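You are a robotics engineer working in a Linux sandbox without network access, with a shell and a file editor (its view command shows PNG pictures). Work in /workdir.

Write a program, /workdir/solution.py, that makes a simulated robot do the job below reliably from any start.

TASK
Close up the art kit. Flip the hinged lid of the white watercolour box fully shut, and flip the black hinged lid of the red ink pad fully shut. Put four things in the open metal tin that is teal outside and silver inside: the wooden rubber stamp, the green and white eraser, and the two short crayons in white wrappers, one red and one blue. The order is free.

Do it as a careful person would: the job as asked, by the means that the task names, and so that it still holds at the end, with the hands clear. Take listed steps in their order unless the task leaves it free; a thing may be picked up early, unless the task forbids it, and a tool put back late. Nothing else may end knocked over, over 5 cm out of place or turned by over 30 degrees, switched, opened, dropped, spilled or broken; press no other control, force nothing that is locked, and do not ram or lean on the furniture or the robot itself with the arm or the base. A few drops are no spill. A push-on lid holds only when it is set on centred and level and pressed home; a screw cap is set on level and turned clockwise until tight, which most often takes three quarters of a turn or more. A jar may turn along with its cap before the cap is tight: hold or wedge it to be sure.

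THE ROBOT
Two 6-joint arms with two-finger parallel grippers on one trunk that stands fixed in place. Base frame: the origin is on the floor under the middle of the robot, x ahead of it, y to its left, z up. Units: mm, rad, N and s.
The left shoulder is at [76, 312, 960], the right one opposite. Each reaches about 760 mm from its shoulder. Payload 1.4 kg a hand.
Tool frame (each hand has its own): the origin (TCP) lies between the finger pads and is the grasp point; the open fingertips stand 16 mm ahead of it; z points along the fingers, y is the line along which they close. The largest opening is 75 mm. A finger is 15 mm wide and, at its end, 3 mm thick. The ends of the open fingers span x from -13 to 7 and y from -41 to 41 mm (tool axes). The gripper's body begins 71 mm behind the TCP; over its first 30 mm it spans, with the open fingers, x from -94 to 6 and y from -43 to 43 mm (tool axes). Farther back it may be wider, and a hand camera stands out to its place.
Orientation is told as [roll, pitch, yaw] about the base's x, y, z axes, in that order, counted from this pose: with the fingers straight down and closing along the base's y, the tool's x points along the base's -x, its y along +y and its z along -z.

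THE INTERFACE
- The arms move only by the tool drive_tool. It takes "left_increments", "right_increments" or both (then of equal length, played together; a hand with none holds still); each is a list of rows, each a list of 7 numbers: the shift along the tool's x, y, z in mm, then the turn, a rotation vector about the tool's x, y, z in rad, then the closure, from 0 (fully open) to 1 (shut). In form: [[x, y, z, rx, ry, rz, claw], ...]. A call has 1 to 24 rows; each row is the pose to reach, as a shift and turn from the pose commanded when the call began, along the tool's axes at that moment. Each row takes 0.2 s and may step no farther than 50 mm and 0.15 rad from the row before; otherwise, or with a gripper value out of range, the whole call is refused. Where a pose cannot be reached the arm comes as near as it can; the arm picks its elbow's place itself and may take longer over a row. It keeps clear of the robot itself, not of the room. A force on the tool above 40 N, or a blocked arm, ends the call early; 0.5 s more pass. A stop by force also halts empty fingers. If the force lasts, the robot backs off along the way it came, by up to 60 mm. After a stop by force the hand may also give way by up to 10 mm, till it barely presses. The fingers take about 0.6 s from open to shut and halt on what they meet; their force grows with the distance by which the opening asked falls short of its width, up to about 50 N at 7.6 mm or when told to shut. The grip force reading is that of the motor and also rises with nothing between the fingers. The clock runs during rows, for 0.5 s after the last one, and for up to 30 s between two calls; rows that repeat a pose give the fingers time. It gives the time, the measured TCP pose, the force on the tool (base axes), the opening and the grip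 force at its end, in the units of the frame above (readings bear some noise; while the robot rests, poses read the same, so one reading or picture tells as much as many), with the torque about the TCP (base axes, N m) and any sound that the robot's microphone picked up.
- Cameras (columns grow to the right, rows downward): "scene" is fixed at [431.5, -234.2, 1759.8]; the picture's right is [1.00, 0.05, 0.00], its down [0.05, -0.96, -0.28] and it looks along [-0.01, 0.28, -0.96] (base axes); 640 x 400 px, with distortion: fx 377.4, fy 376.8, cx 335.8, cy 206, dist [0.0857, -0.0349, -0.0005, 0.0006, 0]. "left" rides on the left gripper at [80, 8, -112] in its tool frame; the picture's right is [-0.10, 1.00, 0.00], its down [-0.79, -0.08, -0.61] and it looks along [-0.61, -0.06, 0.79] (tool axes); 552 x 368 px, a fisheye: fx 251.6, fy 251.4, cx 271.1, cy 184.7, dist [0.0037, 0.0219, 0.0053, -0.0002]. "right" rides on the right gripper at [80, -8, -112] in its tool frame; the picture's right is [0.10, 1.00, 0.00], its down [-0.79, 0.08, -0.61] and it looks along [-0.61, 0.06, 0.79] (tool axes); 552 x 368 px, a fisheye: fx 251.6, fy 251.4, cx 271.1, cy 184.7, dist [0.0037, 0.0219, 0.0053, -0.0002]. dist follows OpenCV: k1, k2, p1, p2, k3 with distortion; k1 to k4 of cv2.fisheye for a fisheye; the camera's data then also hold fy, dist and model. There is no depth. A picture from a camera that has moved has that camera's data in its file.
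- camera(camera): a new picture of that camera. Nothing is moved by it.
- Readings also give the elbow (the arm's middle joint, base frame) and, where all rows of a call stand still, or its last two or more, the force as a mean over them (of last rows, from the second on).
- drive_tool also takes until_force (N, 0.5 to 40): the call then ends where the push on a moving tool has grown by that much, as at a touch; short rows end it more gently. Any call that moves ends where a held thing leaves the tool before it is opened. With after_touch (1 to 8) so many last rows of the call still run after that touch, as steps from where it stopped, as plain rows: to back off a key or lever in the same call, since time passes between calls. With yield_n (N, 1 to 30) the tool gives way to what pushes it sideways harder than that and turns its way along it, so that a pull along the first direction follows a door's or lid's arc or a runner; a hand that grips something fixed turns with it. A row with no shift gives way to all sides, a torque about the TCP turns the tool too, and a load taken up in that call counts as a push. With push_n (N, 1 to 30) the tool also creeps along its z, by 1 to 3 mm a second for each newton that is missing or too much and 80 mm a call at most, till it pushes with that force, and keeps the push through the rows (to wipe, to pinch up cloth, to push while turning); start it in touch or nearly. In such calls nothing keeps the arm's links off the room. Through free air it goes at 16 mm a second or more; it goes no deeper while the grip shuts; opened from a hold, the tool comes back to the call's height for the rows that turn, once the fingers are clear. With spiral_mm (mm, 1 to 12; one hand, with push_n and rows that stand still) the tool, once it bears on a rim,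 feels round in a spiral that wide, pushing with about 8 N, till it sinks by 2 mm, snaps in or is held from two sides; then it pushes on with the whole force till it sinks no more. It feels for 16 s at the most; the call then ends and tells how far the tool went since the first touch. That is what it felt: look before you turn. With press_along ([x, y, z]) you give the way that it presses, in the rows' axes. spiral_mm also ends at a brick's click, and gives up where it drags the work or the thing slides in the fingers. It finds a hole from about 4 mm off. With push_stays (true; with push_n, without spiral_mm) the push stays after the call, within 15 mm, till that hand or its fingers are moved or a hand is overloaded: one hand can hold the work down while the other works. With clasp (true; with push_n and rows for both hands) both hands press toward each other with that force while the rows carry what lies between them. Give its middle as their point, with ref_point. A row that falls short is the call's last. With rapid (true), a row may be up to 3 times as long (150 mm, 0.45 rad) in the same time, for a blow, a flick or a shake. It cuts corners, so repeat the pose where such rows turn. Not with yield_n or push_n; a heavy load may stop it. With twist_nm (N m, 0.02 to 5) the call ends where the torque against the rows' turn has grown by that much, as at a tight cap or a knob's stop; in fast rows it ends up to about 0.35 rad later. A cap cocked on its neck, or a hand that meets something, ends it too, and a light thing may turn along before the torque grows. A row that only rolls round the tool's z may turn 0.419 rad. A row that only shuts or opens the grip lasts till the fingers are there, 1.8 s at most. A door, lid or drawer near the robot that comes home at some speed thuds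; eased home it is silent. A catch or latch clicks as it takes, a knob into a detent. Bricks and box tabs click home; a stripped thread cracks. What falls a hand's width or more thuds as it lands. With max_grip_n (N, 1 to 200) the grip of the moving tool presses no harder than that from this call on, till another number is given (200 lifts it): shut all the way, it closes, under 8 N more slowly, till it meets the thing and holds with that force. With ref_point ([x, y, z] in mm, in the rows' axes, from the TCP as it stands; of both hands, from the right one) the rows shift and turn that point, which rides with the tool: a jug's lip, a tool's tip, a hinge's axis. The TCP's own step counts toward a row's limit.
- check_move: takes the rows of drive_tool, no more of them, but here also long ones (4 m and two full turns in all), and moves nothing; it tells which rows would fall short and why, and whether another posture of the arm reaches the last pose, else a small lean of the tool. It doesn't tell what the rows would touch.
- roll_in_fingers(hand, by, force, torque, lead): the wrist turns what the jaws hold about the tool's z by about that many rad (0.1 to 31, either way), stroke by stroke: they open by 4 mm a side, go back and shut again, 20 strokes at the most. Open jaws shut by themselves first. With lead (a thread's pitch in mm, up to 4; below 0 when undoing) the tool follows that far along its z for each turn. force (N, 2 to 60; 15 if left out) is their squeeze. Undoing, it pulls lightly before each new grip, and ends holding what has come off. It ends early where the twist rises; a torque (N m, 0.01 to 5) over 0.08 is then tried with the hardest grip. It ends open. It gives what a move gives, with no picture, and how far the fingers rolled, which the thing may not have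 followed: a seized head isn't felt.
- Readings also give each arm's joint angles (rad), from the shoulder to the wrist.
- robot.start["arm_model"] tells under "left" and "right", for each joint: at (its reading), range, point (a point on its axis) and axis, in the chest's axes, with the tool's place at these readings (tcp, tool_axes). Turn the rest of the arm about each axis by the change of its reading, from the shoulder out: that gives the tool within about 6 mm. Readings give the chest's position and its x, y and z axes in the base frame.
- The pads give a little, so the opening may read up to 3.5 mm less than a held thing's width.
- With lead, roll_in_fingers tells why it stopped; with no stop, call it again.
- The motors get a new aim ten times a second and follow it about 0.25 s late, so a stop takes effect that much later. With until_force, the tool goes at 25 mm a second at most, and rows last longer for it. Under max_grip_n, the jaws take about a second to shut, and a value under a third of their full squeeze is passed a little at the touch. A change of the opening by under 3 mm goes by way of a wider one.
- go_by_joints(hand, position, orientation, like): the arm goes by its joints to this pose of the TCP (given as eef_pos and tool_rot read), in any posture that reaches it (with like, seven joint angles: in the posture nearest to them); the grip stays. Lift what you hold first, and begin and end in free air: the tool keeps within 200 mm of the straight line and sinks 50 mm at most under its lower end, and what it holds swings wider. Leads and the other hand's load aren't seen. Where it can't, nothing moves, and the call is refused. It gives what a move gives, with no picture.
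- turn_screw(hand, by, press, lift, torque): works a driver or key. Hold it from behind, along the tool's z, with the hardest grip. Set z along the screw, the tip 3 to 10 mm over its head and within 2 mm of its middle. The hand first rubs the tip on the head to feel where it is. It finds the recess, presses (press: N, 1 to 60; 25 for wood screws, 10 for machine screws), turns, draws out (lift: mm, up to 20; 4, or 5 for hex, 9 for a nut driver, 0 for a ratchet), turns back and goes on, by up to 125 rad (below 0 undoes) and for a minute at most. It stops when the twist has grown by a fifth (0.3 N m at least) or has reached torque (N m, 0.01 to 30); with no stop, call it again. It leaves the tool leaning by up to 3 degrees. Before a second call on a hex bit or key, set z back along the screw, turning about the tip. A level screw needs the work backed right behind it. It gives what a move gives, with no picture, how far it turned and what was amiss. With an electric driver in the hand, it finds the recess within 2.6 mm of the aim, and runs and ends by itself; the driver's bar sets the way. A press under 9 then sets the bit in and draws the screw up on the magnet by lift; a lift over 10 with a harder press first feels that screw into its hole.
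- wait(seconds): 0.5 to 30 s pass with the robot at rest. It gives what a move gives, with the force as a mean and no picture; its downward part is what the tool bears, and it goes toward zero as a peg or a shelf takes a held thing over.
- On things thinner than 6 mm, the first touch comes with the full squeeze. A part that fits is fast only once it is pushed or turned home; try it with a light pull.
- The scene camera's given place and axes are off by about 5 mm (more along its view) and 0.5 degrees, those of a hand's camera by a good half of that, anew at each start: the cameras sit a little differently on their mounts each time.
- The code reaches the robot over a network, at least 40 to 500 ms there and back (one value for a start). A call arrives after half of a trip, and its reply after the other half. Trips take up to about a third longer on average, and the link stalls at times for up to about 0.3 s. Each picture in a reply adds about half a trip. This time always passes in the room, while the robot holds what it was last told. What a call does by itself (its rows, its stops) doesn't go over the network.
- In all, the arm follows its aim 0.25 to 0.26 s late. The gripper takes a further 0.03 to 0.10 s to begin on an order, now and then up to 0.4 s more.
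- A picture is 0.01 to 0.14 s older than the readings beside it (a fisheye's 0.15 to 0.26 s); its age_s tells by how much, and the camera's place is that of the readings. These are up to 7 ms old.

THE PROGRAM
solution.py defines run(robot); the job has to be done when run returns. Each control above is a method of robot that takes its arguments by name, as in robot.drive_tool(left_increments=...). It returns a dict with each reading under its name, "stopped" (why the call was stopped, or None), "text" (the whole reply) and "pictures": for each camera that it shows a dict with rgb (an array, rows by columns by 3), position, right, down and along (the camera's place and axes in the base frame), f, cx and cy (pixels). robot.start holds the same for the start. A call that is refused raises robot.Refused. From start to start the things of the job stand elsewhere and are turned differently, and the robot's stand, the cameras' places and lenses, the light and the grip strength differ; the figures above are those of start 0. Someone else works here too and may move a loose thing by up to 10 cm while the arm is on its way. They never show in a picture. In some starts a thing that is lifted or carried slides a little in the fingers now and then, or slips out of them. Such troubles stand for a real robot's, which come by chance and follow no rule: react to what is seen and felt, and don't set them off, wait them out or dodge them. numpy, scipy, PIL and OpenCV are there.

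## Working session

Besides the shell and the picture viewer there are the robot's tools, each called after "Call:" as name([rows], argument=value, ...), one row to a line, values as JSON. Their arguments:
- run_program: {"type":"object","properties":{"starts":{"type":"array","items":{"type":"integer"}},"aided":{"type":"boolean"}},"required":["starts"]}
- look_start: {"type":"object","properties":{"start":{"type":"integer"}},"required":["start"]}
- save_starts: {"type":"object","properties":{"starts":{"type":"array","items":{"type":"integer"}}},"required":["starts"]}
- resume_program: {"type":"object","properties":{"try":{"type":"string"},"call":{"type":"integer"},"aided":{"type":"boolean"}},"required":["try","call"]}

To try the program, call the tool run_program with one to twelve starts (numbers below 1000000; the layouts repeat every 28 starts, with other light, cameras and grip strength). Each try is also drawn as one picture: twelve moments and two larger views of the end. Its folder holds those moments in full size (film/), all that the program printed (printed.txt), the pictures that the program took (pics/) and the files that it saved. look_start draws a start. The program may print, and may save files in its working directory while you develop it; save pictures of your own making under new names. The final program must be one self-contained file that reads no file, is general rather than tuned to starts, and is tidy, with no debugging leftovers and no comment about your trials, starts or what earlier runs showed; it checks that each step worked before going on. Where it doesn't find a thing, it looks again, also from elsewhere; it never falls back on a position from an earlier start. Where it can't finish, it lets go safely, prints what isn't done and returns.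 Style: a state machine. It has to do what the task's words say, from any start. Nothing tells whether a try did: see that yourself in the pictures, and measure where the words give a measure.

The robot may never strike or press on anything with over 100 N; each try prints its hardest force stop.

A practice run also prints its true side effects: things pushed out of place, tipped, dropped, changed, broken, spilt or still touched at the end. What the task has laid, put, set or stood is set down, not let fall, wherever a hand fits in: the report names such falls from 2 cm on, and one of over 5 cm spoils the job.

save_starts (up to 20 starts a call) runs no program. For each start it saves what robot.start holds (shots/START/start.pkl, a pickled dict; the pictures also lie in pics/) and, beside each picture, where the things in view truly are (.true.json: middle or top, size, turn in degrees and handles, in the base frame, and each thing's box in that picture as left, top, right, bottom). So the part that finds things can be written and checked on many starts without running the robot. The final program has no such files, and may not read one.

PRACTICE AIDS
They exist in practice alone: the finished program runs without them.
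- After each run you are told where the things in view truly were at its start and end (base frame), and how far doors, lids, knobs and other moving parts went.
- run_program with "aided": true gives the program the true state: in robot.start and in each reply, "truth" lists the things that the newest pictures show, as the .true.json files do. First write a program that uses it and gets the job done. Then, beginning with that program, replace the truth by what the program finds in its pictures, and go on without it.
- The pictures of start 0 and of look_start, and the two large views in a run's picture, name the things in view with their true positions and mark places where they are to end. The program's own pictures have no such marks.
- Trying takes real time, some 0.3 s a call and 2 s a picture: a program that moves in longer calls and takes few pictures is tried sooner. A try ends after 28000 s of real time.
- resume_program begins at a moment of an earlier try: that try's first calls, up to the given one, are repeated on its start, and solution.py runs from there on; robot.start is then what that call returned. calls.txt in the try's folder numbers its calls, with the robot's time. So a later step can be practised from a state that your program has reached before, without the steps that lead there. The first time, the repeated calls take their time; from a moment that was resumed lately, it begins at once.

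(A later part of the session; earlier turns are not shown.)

```bash
cd /workdir && cat src/a_shapes.py src/b_view.py
```

```text
"""Closes up the art kit: shuts the paint box and the ink pad and puts four things in the tin.

Things are found by matching coloured 3D shapes to the pictures. The scene camera gives a map of
the table; each hand picture is matched to the table's pattern on that map, which tells where the
hand truly is. Lengths are in mm and angles in rad, in the base frame as the map shows it.
"""
from contextlib import suppress
from dataclasses import dataclass
from functools import lru_cache
from itertools import product

import cv2
import numpy as np
from scipy.spatial.transform import Rotation

TABLE_Z = 750.0
WORK_AREA = ((280.0, 715.0), (-620.0, 660.0))
UP = np.array([0.0, 0.0, 1.0])

TIN, PAINT_BOX, INK_PAD = "tin", "paint box", "ink pad"
STAMP, ERASER, BLUE_CRAYON, RED_CRAYON = "stamp", "eraser", "blue crayon", "red crayon"
LOOSE_THINGS = (STAMP, ERASER, BLUE_CRAYON, RED_CRAYON)
JOBS = (STAMP, PAINT_BOX, BLUE_CRAYON, INK_PAD, ERASER, RED_CRAYON)


# ---------------------------------------------------------------------------------- geometry

def grid(*axes):
    """All combinations of the given coordinates, one in each row."""
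    return np.stack(np.meshgrid(*axes, indexing="ij"), -1).reshape(-1, len(axes)).astype(float)


def outline(half_x, half_y, z, step):
    """Points along the sides of a level rectangle."""
    xs, ys = (np.linspace(-h, h, int(2 * h / step) + 3)[1:-1] for h in (half_x, half_y))
    return np.vstack([grid(xs, [-half_y, half_y], z), grid([-half_x, half_x], ys, z)])


def circle(radius, z, count=16):
    angles = np.linspace(0, 2 * np.pi, count, endpoint=False)
    return np.c_[radius * np.cos(angles), radius * np.sin(angles), np.full(count, z)]


def turned(points, yaw):
    """The points turned about the vertical; yaw broadcasts against them."""
    x, y, z = np.moveaxis(np.asarray(points, float), -1, 0)
    c, s = np.cos(yaw), np.sin(yaw)
    return np.stack(np.broadcast_arrays(c * x - s * y, s * x + c * y, z), -1)


def ramp(value, zero_at, one_at):
    return np.clip((value - zero_at) / (one_at - zero_at), 0, 1)


# ------------------------------------------------------------------------------------ shapes

@dataclass(frozen=True)
class Grip:
    """How a shape is taken: across its y axis, at `middle` over its foot, with the fingertips
    `depth` beyond that. The grasp may shift along x, and come from `turns` directions."""
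    width: float
    middle: float
    depth: float
    shifts: tuple = (0.0,)
    turns: int = 2


@dataclass(frozen=True)
class Roll:
    """How a tipped shape is turned toward upright: the hand, at `yaw`, takes it across `width`
    and lifts its far side."""
    width: float
    yaw: float


@dataclass(frozen=True)
class Lid:
    """A lid hinged along x at y = hinge; it is pushed at `radius` from the hinge."""
    hinge: float
    radius: float


@dataclass(frozen=True, eq=False)
class Shape:
    """A thing in one way of resting, in its own frame, whose origin is the middle of its foot.

    parts: (colour, points) that a picture must show; the first point of the first part seeds the
    search. solids: boxes (low corner, high corner) that it fills. step: the search's spacing.
    printed: whether a line of print runs along its top, where that tells two ways apart.
    """
    parts: list
    solids: list
    step: float = 4.0
    printed: bool = None
    grip: Grip = None
    roll: Roll = None
    lid: Lid = None

    @property
    def size(self):
        return np.abs(np.array(self.solids)[..., :2]).max()

    @property
    def height(self):
        return np.array(self.solids)[..., 2].max()

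    def parts_at(self, height):
        """The parts that count when the foot is at this height."""
        return [part for part in self.parts if part[0] != "table" or height < TABLE_Z + 1]


def block(half_x, half_y, top, bottom=0.0):
    return (-half_x, -half_y, bottom), (half_x, half_y, top)


def crayon(colour):
    return Shape(
        [(colour, grid([35, 33, 38, 41], [0, -1, 1], 4)),
         ("pale", grid(np.linspace(-36, 26, 9), [-2, 2], 4)),
         (colour, grid([-44, -42], [-1.5, 1.5], 4)),
         ("not " + colour, np.vstack([grid([-52, 52], [-3, 0, 3], 4),
                                      grid([-43, 34, 42], [-9, 9], 4)])),
         ("table", grid(np.linspace(-36, 30, 8), [-8.5, 8.5], 4))],
        [block(46, 4, 8)], step=2, grip=Grip(8, 4, 4, shifts=(0, -12, 12, -22, 22)))


def eraser(width, height, **traits):
    half = width / 2
    rim = outline(35, half + 4, height, 8)
    return Shape(
        [("green", grid([-10, -26, -18, -3, 4], [3.5 - half, half - 3.5], height)),
         ("pale", grid([12, 20, 28], [3 - half, 0, half - 3], height)),
         ("not green", np.vstack([rim, grid([12, 20], [4 - half, half - 4], height)])),
         ("table", np.vstack([rim, rim * [1, 1, 0]]))],
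        [block(31, half, height)], step=3, grip=Grip(width, height / 2, 6, shifts=(0, -10, 10)), **traits)


def standing_stamp():
    return Shape(
        [("wood or floor", np.vstack([circle(0, 57, 1), circle(9.5, 57)])),
         ("wood", outline(23, 9, 16, 6)),
         ("not wood", circle(17, 57)),
         ("not wood", outline(30, 16.5, [4, 16], 7)),
         ("table", outline(33, 19, 8, 9))],
        [block(26, 12.5, 17), block(7, 7, 46, 17), block(12, 12, 68, 45)],
        step=3, grip=Grip(25, 57, 27, turns=12))


def lying_stamp(width, height, droop):
    """The stamp on one side of its base. Its handle points along x and droops to the ground."""
    middle = height / 2 * np.cos(droop) + 8.5 * np.sin(droop)

    def lean(points):
        return Rotation.from_rotvec([0, droop, 0]).apply(points) + middle * UP

    def box(*spans):
        corners = lean(grid(*spans))
        return corners.min(0), corners.max(0)

    knob = lean([48.5, 0, 0])
    across, upward = (np.linspace(3 - size / 2, size / 2 - 3, size // 10 + 1) for size in (width, height))
    return Shape(
        [("wood", np.vstack([knob, knob + circle(9, 0, 8), lean(grid([16, 22, 28, 34], 0, 0))])),
         ("wood", lean(grid([-2, 5], across, height / 2))),
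         ("wood or red", lean(grid([-3, 6], across[[0, -1]], upward))),
         ("not wood", np.vstack([knob + circle(16, 0), lean(grid([14, 19, 24, 29], [-10, 10], 0))])),
         ("not wood", lean(outline(13, width / 2 + 4, [-height / 2, 0, height / 2], 7))),
         ("table", lean(outline(16, width / 2 + 7, 0, 9)))],
        [box([-8.5, 8.5], [-width / 2, width / 2], [-height / 2, height / 2]),
         box([8, 38], [-7, 7], [-7, 7]), (knob - 12, knob + 12)],
        step=3, grip=Grip(width, middle, 8), roll=Roll(width, 0))


def open_lid(half_x, hinge, length, tilt):
    """A lid that stands `tilt` past upright, as a stack of slices."""
    heights = np.linspace(0, length, 5)
    return [((-half_x, hinge + low * tilt, 8 + low), (half_x, hinge + 11 + high * tilt, 8 + high))
            for low, high in zip(heights, heights[1:])]


def open_paint_box():
    pans = np.linspace(-62.5, 62.5, 6)

    def pan(columns, rows):
        return (grid(pans[columns], rows, 12)[:, None] + grid([0, -7, 7], [0, -8, 8], 0)).reshape(-1, 3)

    return Shape(
        [("red", pan([2], -14.5)),
         ("blue", pan([5], -14.5)),
         ("green", pan([1, 2], 14.5)),
         ("vivid", pan([0, 1, 3, 4], [-14.5, 14.5])),
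         ("pale", np.vstack([grid(np.linspace(-75, 75, 11), -30, 12),
                             grid([-78, 78], [-20, -10, 0, 10, 20], 12)])),
         ("table", outline(88, 39, 12, 14))],
        [block(82, 33, 12), *open_lid(82, 33, 67, 0.09)],
        step=5, lid=Lid(hinge=34, radius=54))


def open_ink_pad():
    along = np.linspace(-47, 47, 7)
    lid = np.vstack([grid(along, 41 + 0.18 * h, 8 + h) for h in (12, 26, 40, 52)])
    return Shape(
        [("red", grid([0, -24, 24, -48, 48], [-18, -28, -9, 0, 9, 18, 28], 12)),
         ("not red", outline(56, 37, 12, 10)),
         ("black", lid),
         ("table", outline(64, 44, 12, 14))],
        [block(55, 36, 12), *open_lid(55, 36, 72, 0.18)],
        step=4, lid=Lid(hinge=36, radius=58))


def tin_sides(offset, step):
    """Points along the four sides of the tin's rim, `offset` outside it."""
    xs, ys = np.arange(-96, 97, step), np.arange(-80, 81, step)
    return ([grid(xs, side * (98 + offset), 56) for side in (-1, 1)]
            + [grid(side * (115 + offset), ys, 56) for side in (-1, 1)])


def tin():
    walls = [((-116, -99, 0), (116, -96, 56)), ((-116, 96, 0), (116, 99, 56)),
             ((-116, -99, 0), (-113, 99, 56)), ((113, -99, 0), (116, 99, 56))]
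    return Shape(
        [("silver", grid([0, -70, 70], [0, -55, 55], 56)),
         *[("not silver", side) for side in tin_sides(7, 16)],
         ("silver", np.vstack(tin_sides(-5, 16)))],
        walls, step=6)


SHUT_SHAPES = {PAINT_BOX: Shape([], [block(82, 34, 20)]), INK_PAD: Shape([], [block(55, 37, 20)])}
SHAPES = {
    TIN: [tin()],
    PAINT_BOX: [open_paint_box()],
    INK_PAD: [open_ink_pad()],
    STAMP: [standing_stamp(), lying_stamp(52, 25, 0), lying_stamp(25, 52, 0.32)],
    ERASER: [eraser(22, 12, printed=True), eraser(22, 12, printed=False, roll=Roll(62, np.pi / 2)),
             eraser(12, 22, roll=Roll(62, np.pi / 2))],
    BLUE_CRAYON: [crayon("blue")],
    RED_CRAYON: [crayon("red")],
}


@dataclass
class Placed:
    """A shape at its place in the room."""
    shape: Shape
    foot: np.ndarray
    yaw: float
    score: float = 1.0

    def to_room(self, points):
        return turned(points, self.yaw) + self.foot

    def to_own(self, points):
        return turned(points - self.foot, -self.yaw)

    def distance(self, points):
        """How near the points (last axis but one) come to the thing."""
        own = self.to_own(points)[..., None, :]
        low, high = np.moveaxis(np.array(self.shape.solids, float), 1, 0)
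        return np.linalg.norm(np.maximum(np.maximum(low - own, own - high), 0), axis=-1).min((-1, -2))


# ------------------------------------------------------------------------------------ seeing

FOUND, LIKELY, SURE, CERTAIN, PERFECT = 0.72, 0.8, 0.85, 0.9, 0.96
UNKNOWN = 0.35
TABLE_TINT = np.array([1.03, 0.975, 0.995])


class View:
    """A picture that can be read at points of the room."""

    def __init__(self, picture):
        self.picture = picture
        self.rgb = picture["rgb"].astype(np.float32)
        self.position = np.array(picture["position"], float)
        self.axes = np.array([picture["right"], picture["down"], picture["along"]], float).T
        self.clear = np.ones(self.rgb.shape[:2], np.float32)
        self.colours, self.located = {}, False

    def pixels(self, points):
        picture, k = self.picture, self.picture["dist"]
        x, y, z = np.moveaxis((points - self.position) @ self.axes, -1, 0)
        if picture["model"] == "fisheye":
            radius = np.hypot(x, y) + 1e-9
            angle = np.minimum(np.arctan2(radius, z), 1.6)
            scale = angle * np.polyval([*k[::-1], 1], angle ** 2) / radius
            u, v = x * scale, y * scale
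        else:
            x, y = x / z, y / z
            r2 = x * x + y * y
            scale = np.polyval([k[4], k[1], k[0], 1], np.minimum(r2, 1.5))
            u = x * scale + 2 * k[2] * x * y + k[3] * (r2 + 2 * x * x)
            v = y * scale + 2 * k[3] * x * y + k[2] * (r2 + 2 * y * y)
        return np.stack([picture["f"] * u + picture["cx"], picture["fy"] * v + picture["cy"]], -1)

    def blot(self, image, body):
        """Sets the image to zero where the point cloud appears."""
        cv2.fillConvexPoly(image, cv2.convexHull(self.pixels(body).astype(np.int32)), 0)

    def hide(self, bodies):
        """Marks as unseen what the given point clouds cover, and the lens's dark corners."""
        rows, columns = np.indices(self.clear.shape)
        off_centre = np.hypot(columns - self.picture["cx"], rows - self.picture["cy"])
        self.clear[off_centre > 1.1 * self.picture["f"]] = 0
        for body in bodies:
            self.blot(self.clear, body)
        self.clear = cv2.erode(self.clear, np.ones((13, 13)))

    def read(self, image, points, outside=0.0):
        """The image's values where the points appear."""
        at = self.pixels(points).reshape(-1, 2).astype(np.float32)
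        block_of_rows = np.resize(at, (len(at) // 256 + 1, 256, 2))
        values = cv2.remap(image, block_of_rows, None, cv2.INTER_LINEAR, borderValue=outside)
        return values.reshape(-1, *image.shape[2:])[:len(at)].reshape(points.shape[:-1] + image.shape[2:])

    def classify(self, table_points, floor_outline=None):
        """Sorts the pixels into colours, taking the bare table as the measure of light and cast.
        The wooden floor that shows past the table's edge counts as background."""
        floor = np.zeros_like(self.clear)
        if floor_outline is not None:
            cv2.fillPoly(floor, [self.pixels(floor_outline).astype(np.int32)], 1)
        seen = table_points[self.read(self.clear, table_points) > 0.99]
        samples = self.read(self.rgb, seen) if len(seen) > 50 else self.rgb[self.clear > 0]
        grey = samples.mean(1)
        level = np.percentile(grey, 35)
        table = samples[np.abs(grey - level) <= 0.35 * level].mean(0) + 1e-3
        gain = TABLE_TINT / table
        rgb = np.minimum(self.rgb * gain, 255 * gain.min()).astype(np.float32)
        r, g, b = np.moveaxis(rgb, -1, 0)
        high, low = rgb.max(2), rgb.min(2)
        scale, lit = high + 0.5, ramp(high, 0.7, 1.3)
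        chroma = lit * (high - low) / scale
        warmth = (g - b) / np.maximum(r - b, 0.1)
        glare = ramp(r / (255 * gain.min()), 0.9, 1.0)
        dark = ramp(high, 2.4, 1.5) * ramp(chroma, 0.35, 0.2)
        wood = (ramp((r - b) / scale + 0.1 * glare, 0.16, 0.28) * ramp(chroma, 0.75, 0.62)
                * ramp(r, 1.2, 1.9) * ramp(warmth, 0.2, 0.35) * ramp(warmth - glare, 0.9, 0.75))
        self.grey, self.whiteness = rgb.mean(2), low
        self.plain = dark * self.clear * (self.grey > 0.4)
        self.colours = {
            "table": np.maximum(dark, floor),
            "silver": ramp(low, 1.4, 2.0) * ramp(chroma, 0.3, 0.18),
            "pale": ramp(low, 1.5, 2.6) * ramp(chroma, 0.35, 0.2),
            "vivid": ramp(chroma, 0.2, 0.4),
            "red": lit * ramp((r - g - np.abs(g - b)) / scale, 0.08, 0.25),
            "green": lit * ramp((g - np.maximum(r, b)) / np.minimum(scale, 3.5), 0.06, 0.17),
            "blue": lit * ramp((b - np.maximum(r, g)) / scale, 0.06, 0.18),
            "wood": wood * (1 - floor),
            "wood or floor": wood,
            "black": 0.5 * ramp(chroma, 0.4, 0.2) + 0.5 * ramp(rgb.mean(2), 0.9, 0.55),
        }
        for name, share in list(self.colours.items()):
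            for key, value in ((name, share), ("not " + name, 1 - share)):
                self.colours[key] = np.where(self.clear > 0, value, UNKNOWN).astype(np.float32)
        self.colours["wood or red"] = np.maximum(self.colours["wood"], self.colours["red"])

    def rate(self, shape, poses):
        """For each pose (x, y, z, yaw), how well the shape's parts show their colours."""
        feet, yaws = poses[:, None, :3], poses[:, 3:]
        eye = turned(self.position - feet, -yaws)
        parts, scores = shape.parts_at(poses[0, 2]), np.ones(len(poses))
        low, high = np.array(shape.solids, float).transpose(1, 0, 2)[:, :, None, None]
        for colour, points in parts:
            places = turned(points, yaws) + feet
            values = self.read(self.colours[colour], places, UNKNOWN)
            weights = 0.15 + 0.85 * self.read(self.clear, places)
            near, far = (low - points) / (eye - points + 1e-6), (high - points) / (eye - points + 1e-6)
            enter, leave = np.minimum(near, far).max(-1), np.maximum(near, far).min(-1)
            if colour == "table" or colour.startswith("not "):
                weights[(enter < leave).any(0)] = 0.02
            else:
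                embedded = ((low < points) & (points < high)).all(-1).any(0)
                weights[((0 < enter) & (enter < leave)).any(0) & ~embedded] = 0.02
            scores *= (values * weights).sum(1) / weights.sum(1)
        return scores ** (1 / len(parts))

    def candidates(self, shape, spots):
        """The likeliest poses with the shape's seed over one of the spots, judged by a few points."""
        colour, seed = shape.parts[0][0], shape.parts[0][1][0]
        spots = spots[self.read(self.colours[colour], spots + seed[2] * UP) > UNKNOWN - 0.02]
        if not len(spots):
            return np.zeros((0, 4))
        found = []
        for yaw in np.arange(0, 2 * np.pi, 1.6 * shape.step / shape.size):
            feet, scores = spots - turned(seed * [1, 1, 0], yaw), np.ones(len(spots))
            for colour, points in shape.parts_at(spots[0, 2]):
                few = turned(points[np.linspace(0, len(points) - 1, min(len(points), 9)).astype(int)], yaw)
                shares = self.read(self.colours[colour], feet[:, None] + few, UNKNOWN).mean(1)
                feet, scores = feet[shares > 0.2], (scores * shares)[shares > 0.2]
            best = np.argsort(-scores)[:20]
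            found.append(np.c_[feet[best], np.full(len(best), yaw)])
        return np.vstack(found)

    def refine(self, shape, pose):
        """The best fit of the shape close to the pose."""
        for step in shape.step * np.array([0.8, 0.4, 0.3]):
            offsets = np.arange(-2, 3) * step
            near = pose + grid(offsets, offsets, 0, offsets / shape.size)
            scores = self.rate(shape, near)
            pose = np.average(near, axis=0, weights=np.exp((scores - scores.max()) * 100))
        fit = Placed(shape, pose[:3], pose[3], scores.max())
        if shape.printed is not None and self.shows_print(fit) is (not shape.printed):
            fit.score *= 0.8
        return fit

    def shows_print(self, thing):
        """Whether a bright line runs along the middle of the eraser's sleeve; None if that is hidden."""
        sleeve = thing.to_room(grid(np.arange(-8, 9), np.arange(-24, 0, 2), 12)[:, [1, 0, 2]])
        if self.read(self.clear, sleeve).mean() < 0.9:
            return None
        lines = self.read(self.whiteness, sleeve).reshape(17, -1).mean(1)
        return bool(lines[4:-4].max() > 1.17 * max(lines[:8].min(), lines[9:].min()))

    def search(self, shape, spots):
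        """Up to three distinct fits of the shape on the spots."""
        poses, fits = self.candidates(shape, spots), []
        scores = self.rate(shape, poses) if len(poses) else np.zeros(0)
        while len(fits) < 3 and scores.max(initial=0) > max([0.4] + [fit.score - 0.15 for fit in fits]):
            pose = poses[scores.argmax()]
            fits.append(self.refine(shape, pose))
            others = ((np.linalg.norm(poses[:, :2] - pose[:2], axis=1) > shape.size / 2)
                      | (np.cos(poses[:, 3] - pose[3]) < 0.8))
            poses, scores = poses[others], scores[others]
        return fits

    def shows_rim(self, tin_place):
        """Whether bright edges run where the tin's rim is thought to be."""
        high, low = (spread(self.whiteness, np.ones((5, 5))) for spread in (cv2.dilate, cv2.erode))
        edges = ramp(high / (low + 0.1), 1.2, 1.5) * ramp(high, 1.3, 1.8)
        shares = []
        for sides in zip(*(tin_sides(offset, 8) for offset in range(-8, 9))):
            lines = tin_place.to_room(np.array(sides))
            seen = self.read(self.clear, lines)
            if seen[8].sum() >= 7:
                shares.append(((self.read(edges, lines) * seen).sum(1) / (seen.sum(1) + 1e-6)).max())
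        return len(shares) < 2 or np.mean(shares) > 0.85


class TableMap:
    """The mottled pattern of the bare table as the scene camera shows it, seen from straight above."""
    CELL, PATCH = 2.0, 13
    POINTS = np.stack(np.meshgrid(np.arange(260, 900, CELL), np.arange(-720, 760, CELL), TABLE_Z,
                                  indexing="ij"), -1)[:, :, 0]

    def __init__(self, view):
        middle = grid(np.arange(420, 700, 6), np.arange(-500, 500, 6), TABLE_Z)
        view.classify(middle)
        self.shade, self.bare = self.flatten(view)
        self.bare_points = self.POINTS[::3, ::3][self.bare[::3, ::3] > 0]
        self.edge = self.near_edge(view)
        brink = grid(0, np.arange(-720, 761, 20), TABLE_Z)
        brink[:, 0] = 5 - self.inside(brink)
        self.floor = np.vstack([brink, brink[::-1] - [300, 0, 0]])
        view.classify(middle, self.floor)
        clear = (cv2.blur(self.bare, (55, 55)) > 0.85) & (self.inside(self.POINTS) > 60)
        self.open_spots = self.POINTS[::12, ::12][clear[::12, ::12]]
        self.tin = None

    @staticmethod
    def near_edge(view):
        """The table's near edge, as its x at y = 0 and its slope: the line with floor before it and table beyond."""
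        lines, ys = grid(np.arange(*WORK_AREA[0], 1.5), np.linspace(-0.06, 0.06, 25)), np.arange(-600, 601, 20)
        points = np.stack(np.broadcast_arrays(lines[:, :1] + lines[:, 1:] * ys, ys, TABLE_Z), -1)
        table, floor = view.colours["table"], view.colours["not table"] * view.colours["not silver"]
        scores = np.prod([view.read(image, points + [step, 0, 0])
                          for image, step in ((floor, -24), (floor, -14), (floor, -4), (table, 4))], axis=0).mean(1)
        return np.average(lines, axis=0, weights=(scores / (scores.max() + 1e-9)) ** 30 + 1e-12)

    def inside(self, points):
        """How far beyond the table's near edge the points lie."""
        return points[..., 0] - self.edge[0] - self.edge[1] * points[..., 1]

    def flatten(self, view):
        shade = np.log(view.read(cv2.GaussianBlur(view.grey, (0, 0), 0.8), self.POINTS) + 0.1)
        bare = view.read(cv2.erode(view.plain, np.ones((3, 3))), self.POINTS) > 0.8
        return shade, cv2.erode(bare.astype(np.float32), np.ones((5, 5)))

    @staticmethod
    def pattern(shade, bare):
        fine, broad = (cv2.GaussianBlur(shade * bare, (0, 0), s) / (cv2.GaussianBlur(bare, (0, 0), s) + 1e-4)
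                       for s in (1.2, 7))
        return np.tanh(10 * (fine - broad) * bare)

    def matches(self, view, reach):
        """Where the view puts patches of the table, and how far from there the map has them.
        The tin is left out, since its shaded walls can pass for table."""
        view.classify(self.bare_points)
        if self.tin:
            view.blot(view.plain, self.tin.to_room(outline(116, 99, [0, 56], 10)))
        shade, bare = self.flatten(view)
        known = self.bare
        if reach < 8:
            known = bare = bare * self.bare
        seen, mapped = self.pattern(shade, bare), self.pattern(self.shade, known)
        half, wide = self.PATCH, self.PATCH + reach
        cover = cv2.blur(bare * self.bare, (2 * half + 1, 2 * half + 1))
        rays = self.POINTS - view.position
        usable = (cover > 0.5) & (np.linalg.norm(rays[..., :2], axis=-1) < -1.9 * rays[..., 2])
        places, shifts = [], []
        for i, j in np.argwhere(usable[wide:-wide:7, wide:-wide:7]) * 7 + wide:
            fit = cv2.matchTemplate(mapped[i - wide:i + wide + 1, j - wide:j + wide + 1],
                                    seen[i - half:i + half + 1, j - half:j + half + 1], cv2.TM_CCOEFF_NORMED)
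            a, b = np.unravel_index(fit.argmax(), fit.shape)
            if fit[a, b] > 0.45 and 0 < a < 2 * reach and 0 < b < 2 * reach:
                peak = [(low - high) / (2 * (low - 2 * top + high) - 1e-9)
                        for low, top, high in (fit[a - 1:a + 2, b], fit[a, b - 1:b + 2])]
                places.append(self.POINTS[i, j])
                shifts.append((np.array([a, b]) - reach + peak) * self.CELL)
        return np.array(places), np.array(shifts)
```

```bash
cd /workdir && cat src/c_arm.py src/d_plan.py
```

```text
# -------------------------------------------------------------------------------------- arms

TIP_AHEAD = 16.0
FULL_OPENING = 75.0
GRIP_FORCE = 22.0
TOOL_DOWN = np.diag([-1.0, 1.0, -1.0])
JOINT_FRICTION = np.array([3.5, 12.0, 7.0, 5.0, 6.0, 5.0]) / 1000
JOINT_SAG = np.array([0.0, 1.5, -5.0, 2.0, 0.0, 0.0]) / 1000
# The elbow stays well bent, since a stretched arm follows its commands badly.
JOINT_MARGINS = np.array([[0.06, -0.06], [0.06, -0.06], [0.665, -0.06], [0.11, -0.11], [0.06, -0.06], [0.06, -0.06]])


class Setback(Exception):
    """A step did not go as planned."""


def attitude(yaw, pitch=0.0, roll=0.0):
    """Tool axes. Pitch below 0 points the fingers away from the camera; roll tilts the closing line."""
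    return Rotation.from_euler("yxz", [pitch, roll, yaw]).as_matrix() @ TOOL_DOWN


def turn_between(axes, goal):
    return Rotation.from_matrix(goal @ axes.T).as_rotvec()


@lru_cache(maxsize=None)
def hand_bodies(opening):
    """Points on the two fingers, the gripper's body and its camera, in tool axes from between the fingertips."""
    fingers = ([], [])
    for back in np.arange(0, 79, 6):
        far_side = np.interp(back, [0, 55, 78], [-6, -54, -94])
        thickness = np.interp(back, [0, 25, 40, 60, 78], [3, 6, 12, 19, 25])
        across = np.linspace(far_side, 7, 2 + back // 20)
        for finger, side in zip(fingers, (-1, 1)):
            finger.append(grid(across, side * (opening / 2 + np.array([0, thickness])), -back))
    half_width = max(50.0, opening / 2 + 25)
    body = grid(np.linspace(-94, 9, 6), np.linspace(-half_width, half_width, 5), [-73, -100, -130])
    camera = grid([30, 55, 75, 98], [-20, 20], [-120, -145])
    return np.vstack(fingers[0]), np.vstack(fingers[1]), body, camera


class Arm:
    """One arm. Its poses are (fingertip, tool axes) on the map, corrected for what its joints misread."""

    def __init__(self, robot, side):
        self.robot, self.side = robot, side
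        start = robot.start
        model = start["arm_model"][side]
        chest, origin = np.array(start["chest axes"]).T, np.array(start["chest position"])
        self.moving = [i for i, (low, high) in enumerate(model["range"]) if high > low]
        self.home, self.limits = np.array(model["at"])[self.moving], np.array(model["range"])[self.moving]
        self.pivots = np.array(model["point"])[self.moving] @ chest.T + origin
        self.joint_axes = np.array(model["axis"])[self.moving] @ chest.T
        self.joint_axes /= np.linalg.norm(self.joint_axes, axis=1)[:, None]
        self.home_axes = chest @ np.array(model["tool_axes"]).T
        self.home_tip = chest @ model["tcp"] + origin + TIP_AHEAD * self.home_axes[:, 2]
        self.take(start)
        self.restart_from_reading()
        self.in_step, self.parked = True, False
        self.asked_opening, self.load = self.opening, []
        camera = View(start["pictures"][side])
        tcp, axes = self.commanded
        self.camera_offset = axes.T @ (camera.position - tcp) - [0, 0, TIP_AHEAD]
        self.camera_axes = axes.T @ camera.axes
        self.error = np.zeros(9)
        self.doubt = np.diag([0.03] * 6 + [10, 10, 3]) ** 2
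        self.calibrated_at = self.joints

    def take(self, reply):
        self.reply = reply
        self.joints = np.array(reply[self.side + "_joint angles"])[self.moving]
        self.opening = reply[self.side + "_opening"]

    def restart_from_reading(self):
        rotation = Rotation.from_euler("xyz", self.reply[self.side + "_tool_rot"]).as_matrix()
        self.commanded = np.array(self.reply[self.side + "_eef_pos"]), rotation @ TOOL_DOWN
        self.aim, self.lead = self.joints, np.zeros(6)

    # Kinematics

    def chain(self, joints, error):
        """Fingertip, tool axes, and each joint's pivot and axis. error: six joint offsets and a shift."""
        turns = Rotation.from_rotvec(self.joint_axes * (joints + error[:6] - self.home)[:, None]).as_matrix()
        rotation, shift, pivots, axes = np.eye(3), error[6:], [], []
        for pivot, axis, turn in zip(self.pivots, self.joint_axes, turns):
            pivots.append(rotation @ pivot + shift)
            axes.append(rotation @ axis)
            shift, rotation = shift + rotation @ (pivot - turn @ pivot), rotation @ turn
        return rotation @ self.home_tip + shift, rotation @ self.home_axes, np.array(pivots), np.array(axes)

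    def pose(self, joints=None):
        return self.chain(self.joints if joints is None else joints, self.error)[:2]

    def as_read(self, joints):
        """The TCP pose that the robot reads at these joint angles."""
        tip, axes = self.chain(joints, np.zeros(9))[:2]
        return tip - TIP_AHEAD * axes[:, 2], axes

    def solve(self, tip, axes, joints=None):
        """Joint angles for the pose; out of range, the place counts for more than the attitude."""
        joints = self.home if joints is None else joints
        low, high = (self.limits + JOINT_MARGINS).T
        for _ in range(30):
            at, now, pivots, joint_axes = self.chain(joints, self.error)
            miss = np.r_[tip - at, 60 * turn_between(now, axes)]
            jacobian = np.r_[np.cross(joint_axes, at - pivots).T, 60 * joint_axes.T]
            step = np.linalg.solve(jacobian.T @ jacobian + 30 * np.eye(6), jacobian.T @ miss)
            jacobian[:, ((joints <= low) & (step < 0)) | ((joints >= high) & (step > 0))] = 0
            step = np.linalg.solve(jacobian.T @ jacobian + 30 * np.eye(6), jacobian.T @ miss)
            joints = np.clip(joints + step / max(1, np.abs(step).max() / 0.5), low, high)
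            if np.abs(step).max() < 5e-4:
                break
        return joints

    def reaches(self, tip, axes, tilt=0.01):
        at, now = self.pose(self.solve(tip, axes))
        return np.linalg.norm(at - tip) < 2 and np.linalg.norm(turn_between(now, axes)) < tilt

    def radius(self, point):
        """How far out from the shoulder the point lies."""
        return np.linalg.norm((point - self.pivots[0])[..., :2], axis=-1)

    def bearing(self, point):
        """The yaw at which the arm faces the point."""
        away = np.asarray(point) - self.pivots[0]
        return np.arctan2(away[..., 1], away[..., 0])

    # Moving

    def move(self, *poses, opening=None, pace=32.0):
        """Takes the fingertip in straight lines through the poses, `pace` mm in each row."""
        if opening is not None:
            self.asked_opening = opening
        self.parked = False
        stations = [self.commanded]
        for goal_tip, goal_axes in poses:
            first, first_tip = self.aim, self.pose(self.aim)[0]
            last = self.solve(goal_tip, goal_axes)
            last_tip = self.pose(last)[0]
            count = int(max(np.linalg.norm(last_tip - first_tip) / pace, np.abs(last - first).max() / 0.1)) + 1
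            for share in np.arange(1, count + 1) / count:
                between = first + share * (last - first)
                joints = self.solve(first_tip + share * (last_tip - first_tip), self.pose(between)[1], between)
                # Each joint trails its command by its friction, so the command leads by as much.
                self.lead = np.clip(self.lead + 2 * (joints - self.aim), -JOINT_FRICTION, JOINT_FRICTION)
                self.aim = joints
                stations.append(self.as_read(joints + self.lead + JOINT_SAG))
        rows = []
        for (tcp, axes), (next_tcp, next_axes) in zip(stations, stations[1:] + stations[-1:]):
            shift, turn = next_tcp - tcp, turn_between(axes, next_axes)
            count = int(max(np.linalg.norm(shift) / 44, np.linalg.norm(turn) / 0.135)) + 1
            rows += [(tcp + share * shift, Rotation.from_rotvec(share * turn).as_matrix() @ axes)
                     for share in np.arange(1, count + 1) / count]
        for i in range(0, len(rows), 20):
            self.drive(rows[i:i + 20])

    def drive(self, poses):
        tcp, axes = self.commanded
        claw = 1 - self.asked_opening / FULL_OPENING
        rows = [[*map(float, axes.T @ (to - tcp)), *map(float, axes.T @ turn_between(axes, facing)), claw]
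                for to, facing in poses]
        try:
            self.take(self.robot.drive_tool(**{self.side + "_increments": rows}, max_grip_n=GRIP_FORCE))
            trouble = self.reply["stopped"] or ("out of reach" in self.reply["text"] and "out of reach")
        except self.robot.Refused as refusal:
            trouble = str(refusal)
        self.commanded = poses[-1]
        if trouble:
            self.restart_from_reading()
            self.in_step = False
            raise Setback(trouble)

    def set_fingers(self, opening):
        self.asked_opening = opening
        self.drive([self.commanded] * 2)

    def rise(self, height, **options):
        tip, axes = self.pose(self.aim)
        if tip[2] < height:
            self.move((np.r_[tip[:2], height], axes), **options)

    def shortfall(self):
        """How far the fingertip is above where it was sent."""
        return self.pose()[0][2] - self.pose(self.aim)[0][2]

    def touch_down(self, tip, axes):
        """Lowers the hand until it rests on something, and tells how far above `tip` that is."""
        self.move((tip + 13 * UP, axes), pace=14)
        trailing = self.shortfall()
        if trailing < 8:
            for depth in (5, 11, 17):
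                self.move((tip - depth * UP, axes), pace=6)
                if self.shortfall() > trailing + 3.5:
                    break
        return self.pose()[0][2] - tip[2]

    def park(self):
        """Goes beside the table, out of the scene camera's way."""
        if self.parked:
            return
        side = np.sign(self.pivots[0, 1])
        beside = np.array([200.0, 480 * side, 985.0]), attitude(0.87 * side, -0.17)
        for _ in range(2):
            with suppress(Setback):
                self.rise(TRAVEL_Z)
                self.move(beside, pace=36)
                break
        if not self.in_step:
            # A stop leaves the commanded pose unknown; a move by joints sets it anew.
            self.aim, self.lead = self.solve(*beside), np.zeros(6)
            tcp, axes = self.commanded = self.as_read(self.aim)
            like = np.array(self.reply[self.side + "_joint angles"])
            like[self.moving] = self.aim
            angles = Rotation.from_matrix(axes @ TOOL_DOWN).as_euler("xyz")
            self.take(self.robot.go_by_joints(hand=self.side, position=tcp.tolist(), orientation=angles.tolist(),
                                              like=like.tolist()))
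            self.in_step = True
        self.parked = True

    # Looking

    def look(self, table_map, picture=None, joints=None):
        """The hand camera's view, from where the table's pattern shows the camera to be."""
        if picture is None:
            picture, joints = self.robot.camera(camera=self.side)["pictures"][self.side], self.joints
        view = View(picture)
        self.place_camera(view, joints)
        tip, axes = self.pose(joints)
        view.hide([body @ axes.T + tip for body in (*hand_bodies(self.opening)[:3], *self.load)])
        travel = np.linalg.norm(joints - self.calibrated_at)
        before = self.error
        doubt = self.doubt + np.diag([0.002 + 0.008 * travel] * 6 + [0.5 + 1.5 * travel] * 3) ** 2
        for reach, tolerance in ((24, 5.0), (5, 2.5), (3, 2.0)):
            places, shifts = table_map.matches(view, reach)
            fit = len(places) >= 10 and self.fit_error(view, joints, places, shifts, before, doubt, tolerance)
            self.error = fit[0] if fit else before
            self.place_camera(view, joints)
            if not fit:
                break
        else:
            self.doubt, self.calibrated_at, view.located = fit[1], joints, True
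        view.classify(table_map.bare_points, table_map.floor)
        return view

    def place_camera(self, view, joints):
        tip, axes = self.pose(joints)
        view.position, view.axes = tip + axes @ self.camera_offset, axes @ self.camera_axes

    def fit_error(self, view, joints, places, shifts, before, doubt, tolerance):
        """The arm's error and its covariance that best explain the patches' shifts; None if too few agree."""
        pivots, joint_axes = self.chain(joints, self.error)[2:]
        motion = np.concatenate([np.cross(joint_axes, places[:, None] - pivots),
                                 np.tile(np.eye(3), (len(places), 1, 1))], axis=1)
        rays = (places - view.position)[:, None]
        effect = (motion - rays * motion[..., 2:] / rays[..., 2:])[..., :2].transpose(0, 2, 1)
        shifts = shifts + effect @ (self.error - before)
        belief = np.linalg.inv(doubt)

        def estimate(weights):
            information = belief + np.einsum("n,nij,nik->jk", weights, effect, effect)
            change = np.linalg.solve(information, np.einsum("n,nij,ni->j", weights, effect, shifts))
            return change, np.linalg.norm(shifts - effect @ change, axis=1), information

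        random = np.random.default_rng(0)
        trials = [estimate(1.0 * (random.permutation(len(places)) < 3)) for _ in range(150)]
        change, misses, information = max(trials, key=lambda trial: (trial[1] < tolerance).sum())
        for _ in range(5):
            change, misses, information = estimate(0.25 / (1 + (1.5 * misses / tolerance) ** 2) ** 2)
        if (misses < tolerance).sum() >= max(10, 0.25 * len(places)):
            return before + change, np.linalg.inv(information)
        return None


# ---------------------------------------------------------------------------------- planning

TRAVEL_Z = TABLE_Z + 118
TIN_FLOOR, TIN_INSIDE = 4.0, np.array([113.0, 96.0])
ROLL_PITCHES = np.radians([32, -44])
YAWS = np.radians(np.arange(0, 360, 22.5))


class Grasp:
    """A hand pose on a thing, in the thing's own frame, with the fingers open `gap` wider than its `width`.
    It is raised as far as needed to keep the hand above the ground."""

    def __init__(self, tip, axes, width, gap):
        self.tip, self.axes, self.width = tip, axes, width
        self.opening = min(width + gap, FULL_OPENING)
        self.tip = tip + max(0.0, -self.hand()[:, 2].min()) * UP

    def on(self, thing):
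        return thing.to_room(self.tip), turned(self.axes.T, thing.yaw).T

    def hand(self):
        return np.vstack(hand_bodies(self.opening)) @ self.axes.T + self.tip

    def lowest_ends(self):
        """The corners of the fingertips that come down on the ground; none if they stay above it."""
        ends = grid([-6, 7], [-self.opening / 2, self.opening / 2], 0) @ self.axes.T + self.tip
        return ends[ends[:, 2] < 3.5]

    def load(self, shape):
        """The corners of the held shape's solids in tool axes."""
        return [(grid(*zip(low, high)) - self.tip) @ self.axes for low, high in shape.solids]

    def release(self):
        return Grasp(self.tip, self.axes, self.width, 14)


def clearance(points, obstacles):
    """How near each set of points comes to the obstacles, up to 30 mm."""
    nearest = np.full(points.shape[:-2], 30.0)
    for thing in obstacles:
        if np.linalg.norm(points[..., :2] - thing.foot[:2], axis=-1).min() < 190:
            nearest = np.minimum(nearest, thing.distance(points))
    return nearest


def twist(arm, tip, axes):
    """How far the wrist must roll from facing outward."""
    return np.abs((np.arctan2(-axes[..., 1, 0], -axes[..., 0, 0]) - arm.bearing(tip) + np.pi) % (2 * np.pi) - np.pi)


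def plan_grasp(arm, thing, destinations, obstacles, table_map):
    """The handiest grasp that clears the obstacles, and the destination at which it sets the thing down.
    The fingers should come down on the table, since beside it they would catch on its edge as they shut."""
    grip, options = thing.shape.grip, []
    beside = [other for other in obstacles if other.foot[2] + other.shape.height > thing.foot[2] + 1]
    for turn, pitch, roll, shift, gap in product(range(grip.turns), (-10, -20, -30, 2, 15),
                                                 (0, -8, 8, -15, 15, -22, 22), grip.shifts, (28, 16, 12)):
        axes = attitude(2 * np.pi * turn / grip.turns, np.radians(pitch), np.radians(roll))
        grasp = Grasp([shift, 0, grip.middle] + axes @ [0.3 * grip.depth, 0, grip.depth], axes, grip.width, gap)
        wrist = twist(arm, *grasp.on(thing))
        if wrist < 2.1:
            room = clearance(thing.to_room(grasp.hand()), beside)
            change = np.linalg.norm(turn_between(arm.pose()[1], grasp.on(thing)[1]))
            footing = table_map.inside(thing.to_room(grasp.lowest_ends())).min(initial=6)
            cost = (abs(pitch + 10) / 20 + abs(roll) / 7 + abs(shift) / 12 + (28 - gap) ** 2 / 120
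                    + 0.6 * wrist + 0.6 * min(change, 1) + 0.6 * max(0, 13 - room) + 1.2 * (6 - footing))
            if room > 1.5:
                options.append((cost, grasp))
    best, least, leans = (None, None), np.inf, []
    for cost, grasp in sorted(options, key=lambda option: option[0]):
        if cost >= least or (least < np.inf and len(leans) > 5):
            break
        tip, axes = grasp.on(thing)
        if any(np.allclose(grasp.axes[2], lean) for lean in leans):
            continue
        if arm.reaches(tip, axes) and arm.reaches(tip + 50 * UP, axes, 0.05):
            leans.append(grasp.axes[2])
            place, room = plan_setting(arm, thing.shape, grasp, destinations, obstacles)
            cost += 0.5 * max(0, 12 - room)
            if place and cost < least:
                best, least = (grasp, place), cost
    return best


def plan_setting(arm, shape, grasp, destinations, obstacles):
    """A free place for the held shape, on the arm's own side, and the room around it.
    destinations: for each yaw of the shape, the spots on which it may be set."""
    low, high = np.array(shape.solids)[:, 0].min(0), np.array(shape.solids)[:, 1].max(0)
    hand = grasp.release().hand()
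    load = outline(*(high - low)[:2] / 2, 2, 8) + (low + high) * [0.5, 0.5, 0]
    points = np.vstack([hand[hand[:, 2] < 85], load, grid([low[0], high[0]], [low[1], high[1]], 2)])
    options = []
    for yaw, spots in destinations.items():
        wrist = twist(arm, spots, turned(grasp.axes.T, yaw).T)
        if wrist.min() < 2.0:
            room = clearance(spots[:, None] + turned(points, yaw), obstacles)
            costs = 0.6 * np.maximum(0, 15 - room) + arm.radius(spots) / 60 + 0.5 * wrist
            options += [(costs[i], Placed(shape, spots[i], yaw), room[i]) for i in np.flatnonzero(room > 4)]
    too_far = {}
    for _, place, room in sorted(options, key=lambda option: option[0]):
        tip, axes = grasp.on(place)
        if arm.radius(tip) < too_far.get(place.yaw, np.inf):
            if arm.reaches(tip, axes, 0.04) and arm.reaches(np.r_[tip[:2], TRAVEL_Z], axes, 0.3):
                return place, room
            too_far[place.yaw] = arm.radius(tip) - 8
    return None, 0.0


@lru_cache(maxsize=None)
def roll_grasps(shape):
    """The grasps before and after a turn that brings a tipped shape most of the way onto its next face."""
    middle = shape.grip.middle * UP
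    first, last = (attitude(shape.roll.yaw, pitch) for pitch in ROLL_PITCHES)
    before = Grasp(middle + 5 * first[:, 2], first, shape.roll.width, 28)
    tip = middle + last @ first.T @ (before.tip - middle)
    lowest = (np.vstack(before.load(shape)) @ last.T + tip)[:, 2].min()
    return before, Grasp(tip - lowest * UP, last, shape.roll.width, 28)


def can_roll(arm, thing, obstacles, table_map, margin=8):
    """Whether the arm has the room and the reach to roll the thing where it lies."""
    grasps = roll_grasps(thing.shape)
    poses = [grasp.on(thing) for grasp in grasps]
    if twist(arm, *poses[0]) > 1.9 - margin / 100 or table_map.inside(thing.foot) < 40 + margin:
        return False
    swept = thing.to_room(np.vstack([grasp.hand() for grasp in grasps]))
    return (swept[:, 0].max() + margin < WORK_AREA[0][1] and clearance(swept, obstacles) > margin
            and all(arm.reaches(tip + height * UP, axes, 0.04 - margin / 600)
                    for tip, axes in poses for height in (0, 50)))


def roll_destinations(arm, shape, obstacles, table_map):
    """For each yaw, the nearest open spot at which the arm can roll the shape."""
    spots = sorted(table_map.open_spots[arm.radius(table_map.open_spots) < 560], key=arm.radius)
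    found = {}
    for yaw, spot in product(YAWS, spots):
        if yaw not in found and can_roll(arm, Placed(shape, spot, yaw), obstacles, table_map, margin=18):
            found[yaw] = spot[None]
    return found


def plan_views(arm, point, tin_place):
    """Poses above a point in the tin, first those from which the camera looks in past the walls."""
    def cost(pose):
        camera = tin_place.to_own(pose[0] + pose[1] @ arm.camera_offset)
        outside = (np.abs(camera[:2]) - TIN_INSIDE).max()
        return max(outside, 15) + 10 * np.linalg.norm(turn_between(arm.pose()[1], pose[1]))

    tip = np.r_[point[:2], TRAVEL_Z]
    turns = np.linspace(-1.8, 1.8, 7)
    return sorted((arm.pose(arm.solve(tip, attitude(arm.bearing(tip) + turn))) for turn in turns), key=cost)


def plan_sweep(arm, box, obstacles):
    """Fingertip places that start behind the lid and follow it down, and the tool axes for them."""
    lid, options = box.shape.lid, []
    angles = np.radians([92, 78, 64, 50, 36, 22, 10, 0])
    ahead = lid.radius * np.cos(angles) - 12 * np.sin(angles)
    heights = 8 + lid.radius * np.sin(angles) + 12 * np.cos(angles)
    hand = np.vstack(hand_bodies(0))
    for shift, behind, turn, pitch in product((0, -15, 15, -30, 30), (38, 46, 54), range(0, 360, 30), (-20, -10, -30)):
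        path = box.to_room(np.c_[np.full(9, shift), lid.hinge - np.r_[-behind, ahead], np.r_[heights[0], heights]])
        axes = attitude(box.yaw + np.radians(turn), np.radians(pitch))
        wrist = twist(arm, path[-1], axes)
        if wrist < 1.7:
            swept = path[:, None] + hand @ axes.T
            room = min(clearance(swept, obstacles).min(), box.distance(swept[0]))
            cost = abs(shift) / 15 + abs(pitch + 20) / 15 + wrist + behind / 50 + 0.6 * max(0, 14 - room)
            options.append((cost, path, axes))
    for _, path, axes in sorted(options, key=lambda option: option[0]):
        if all(arm.reaches(tip, axes, 0.05) for tip in (path[0] + 30 * UP, path[-1])):
            return path, axes
    return None
```

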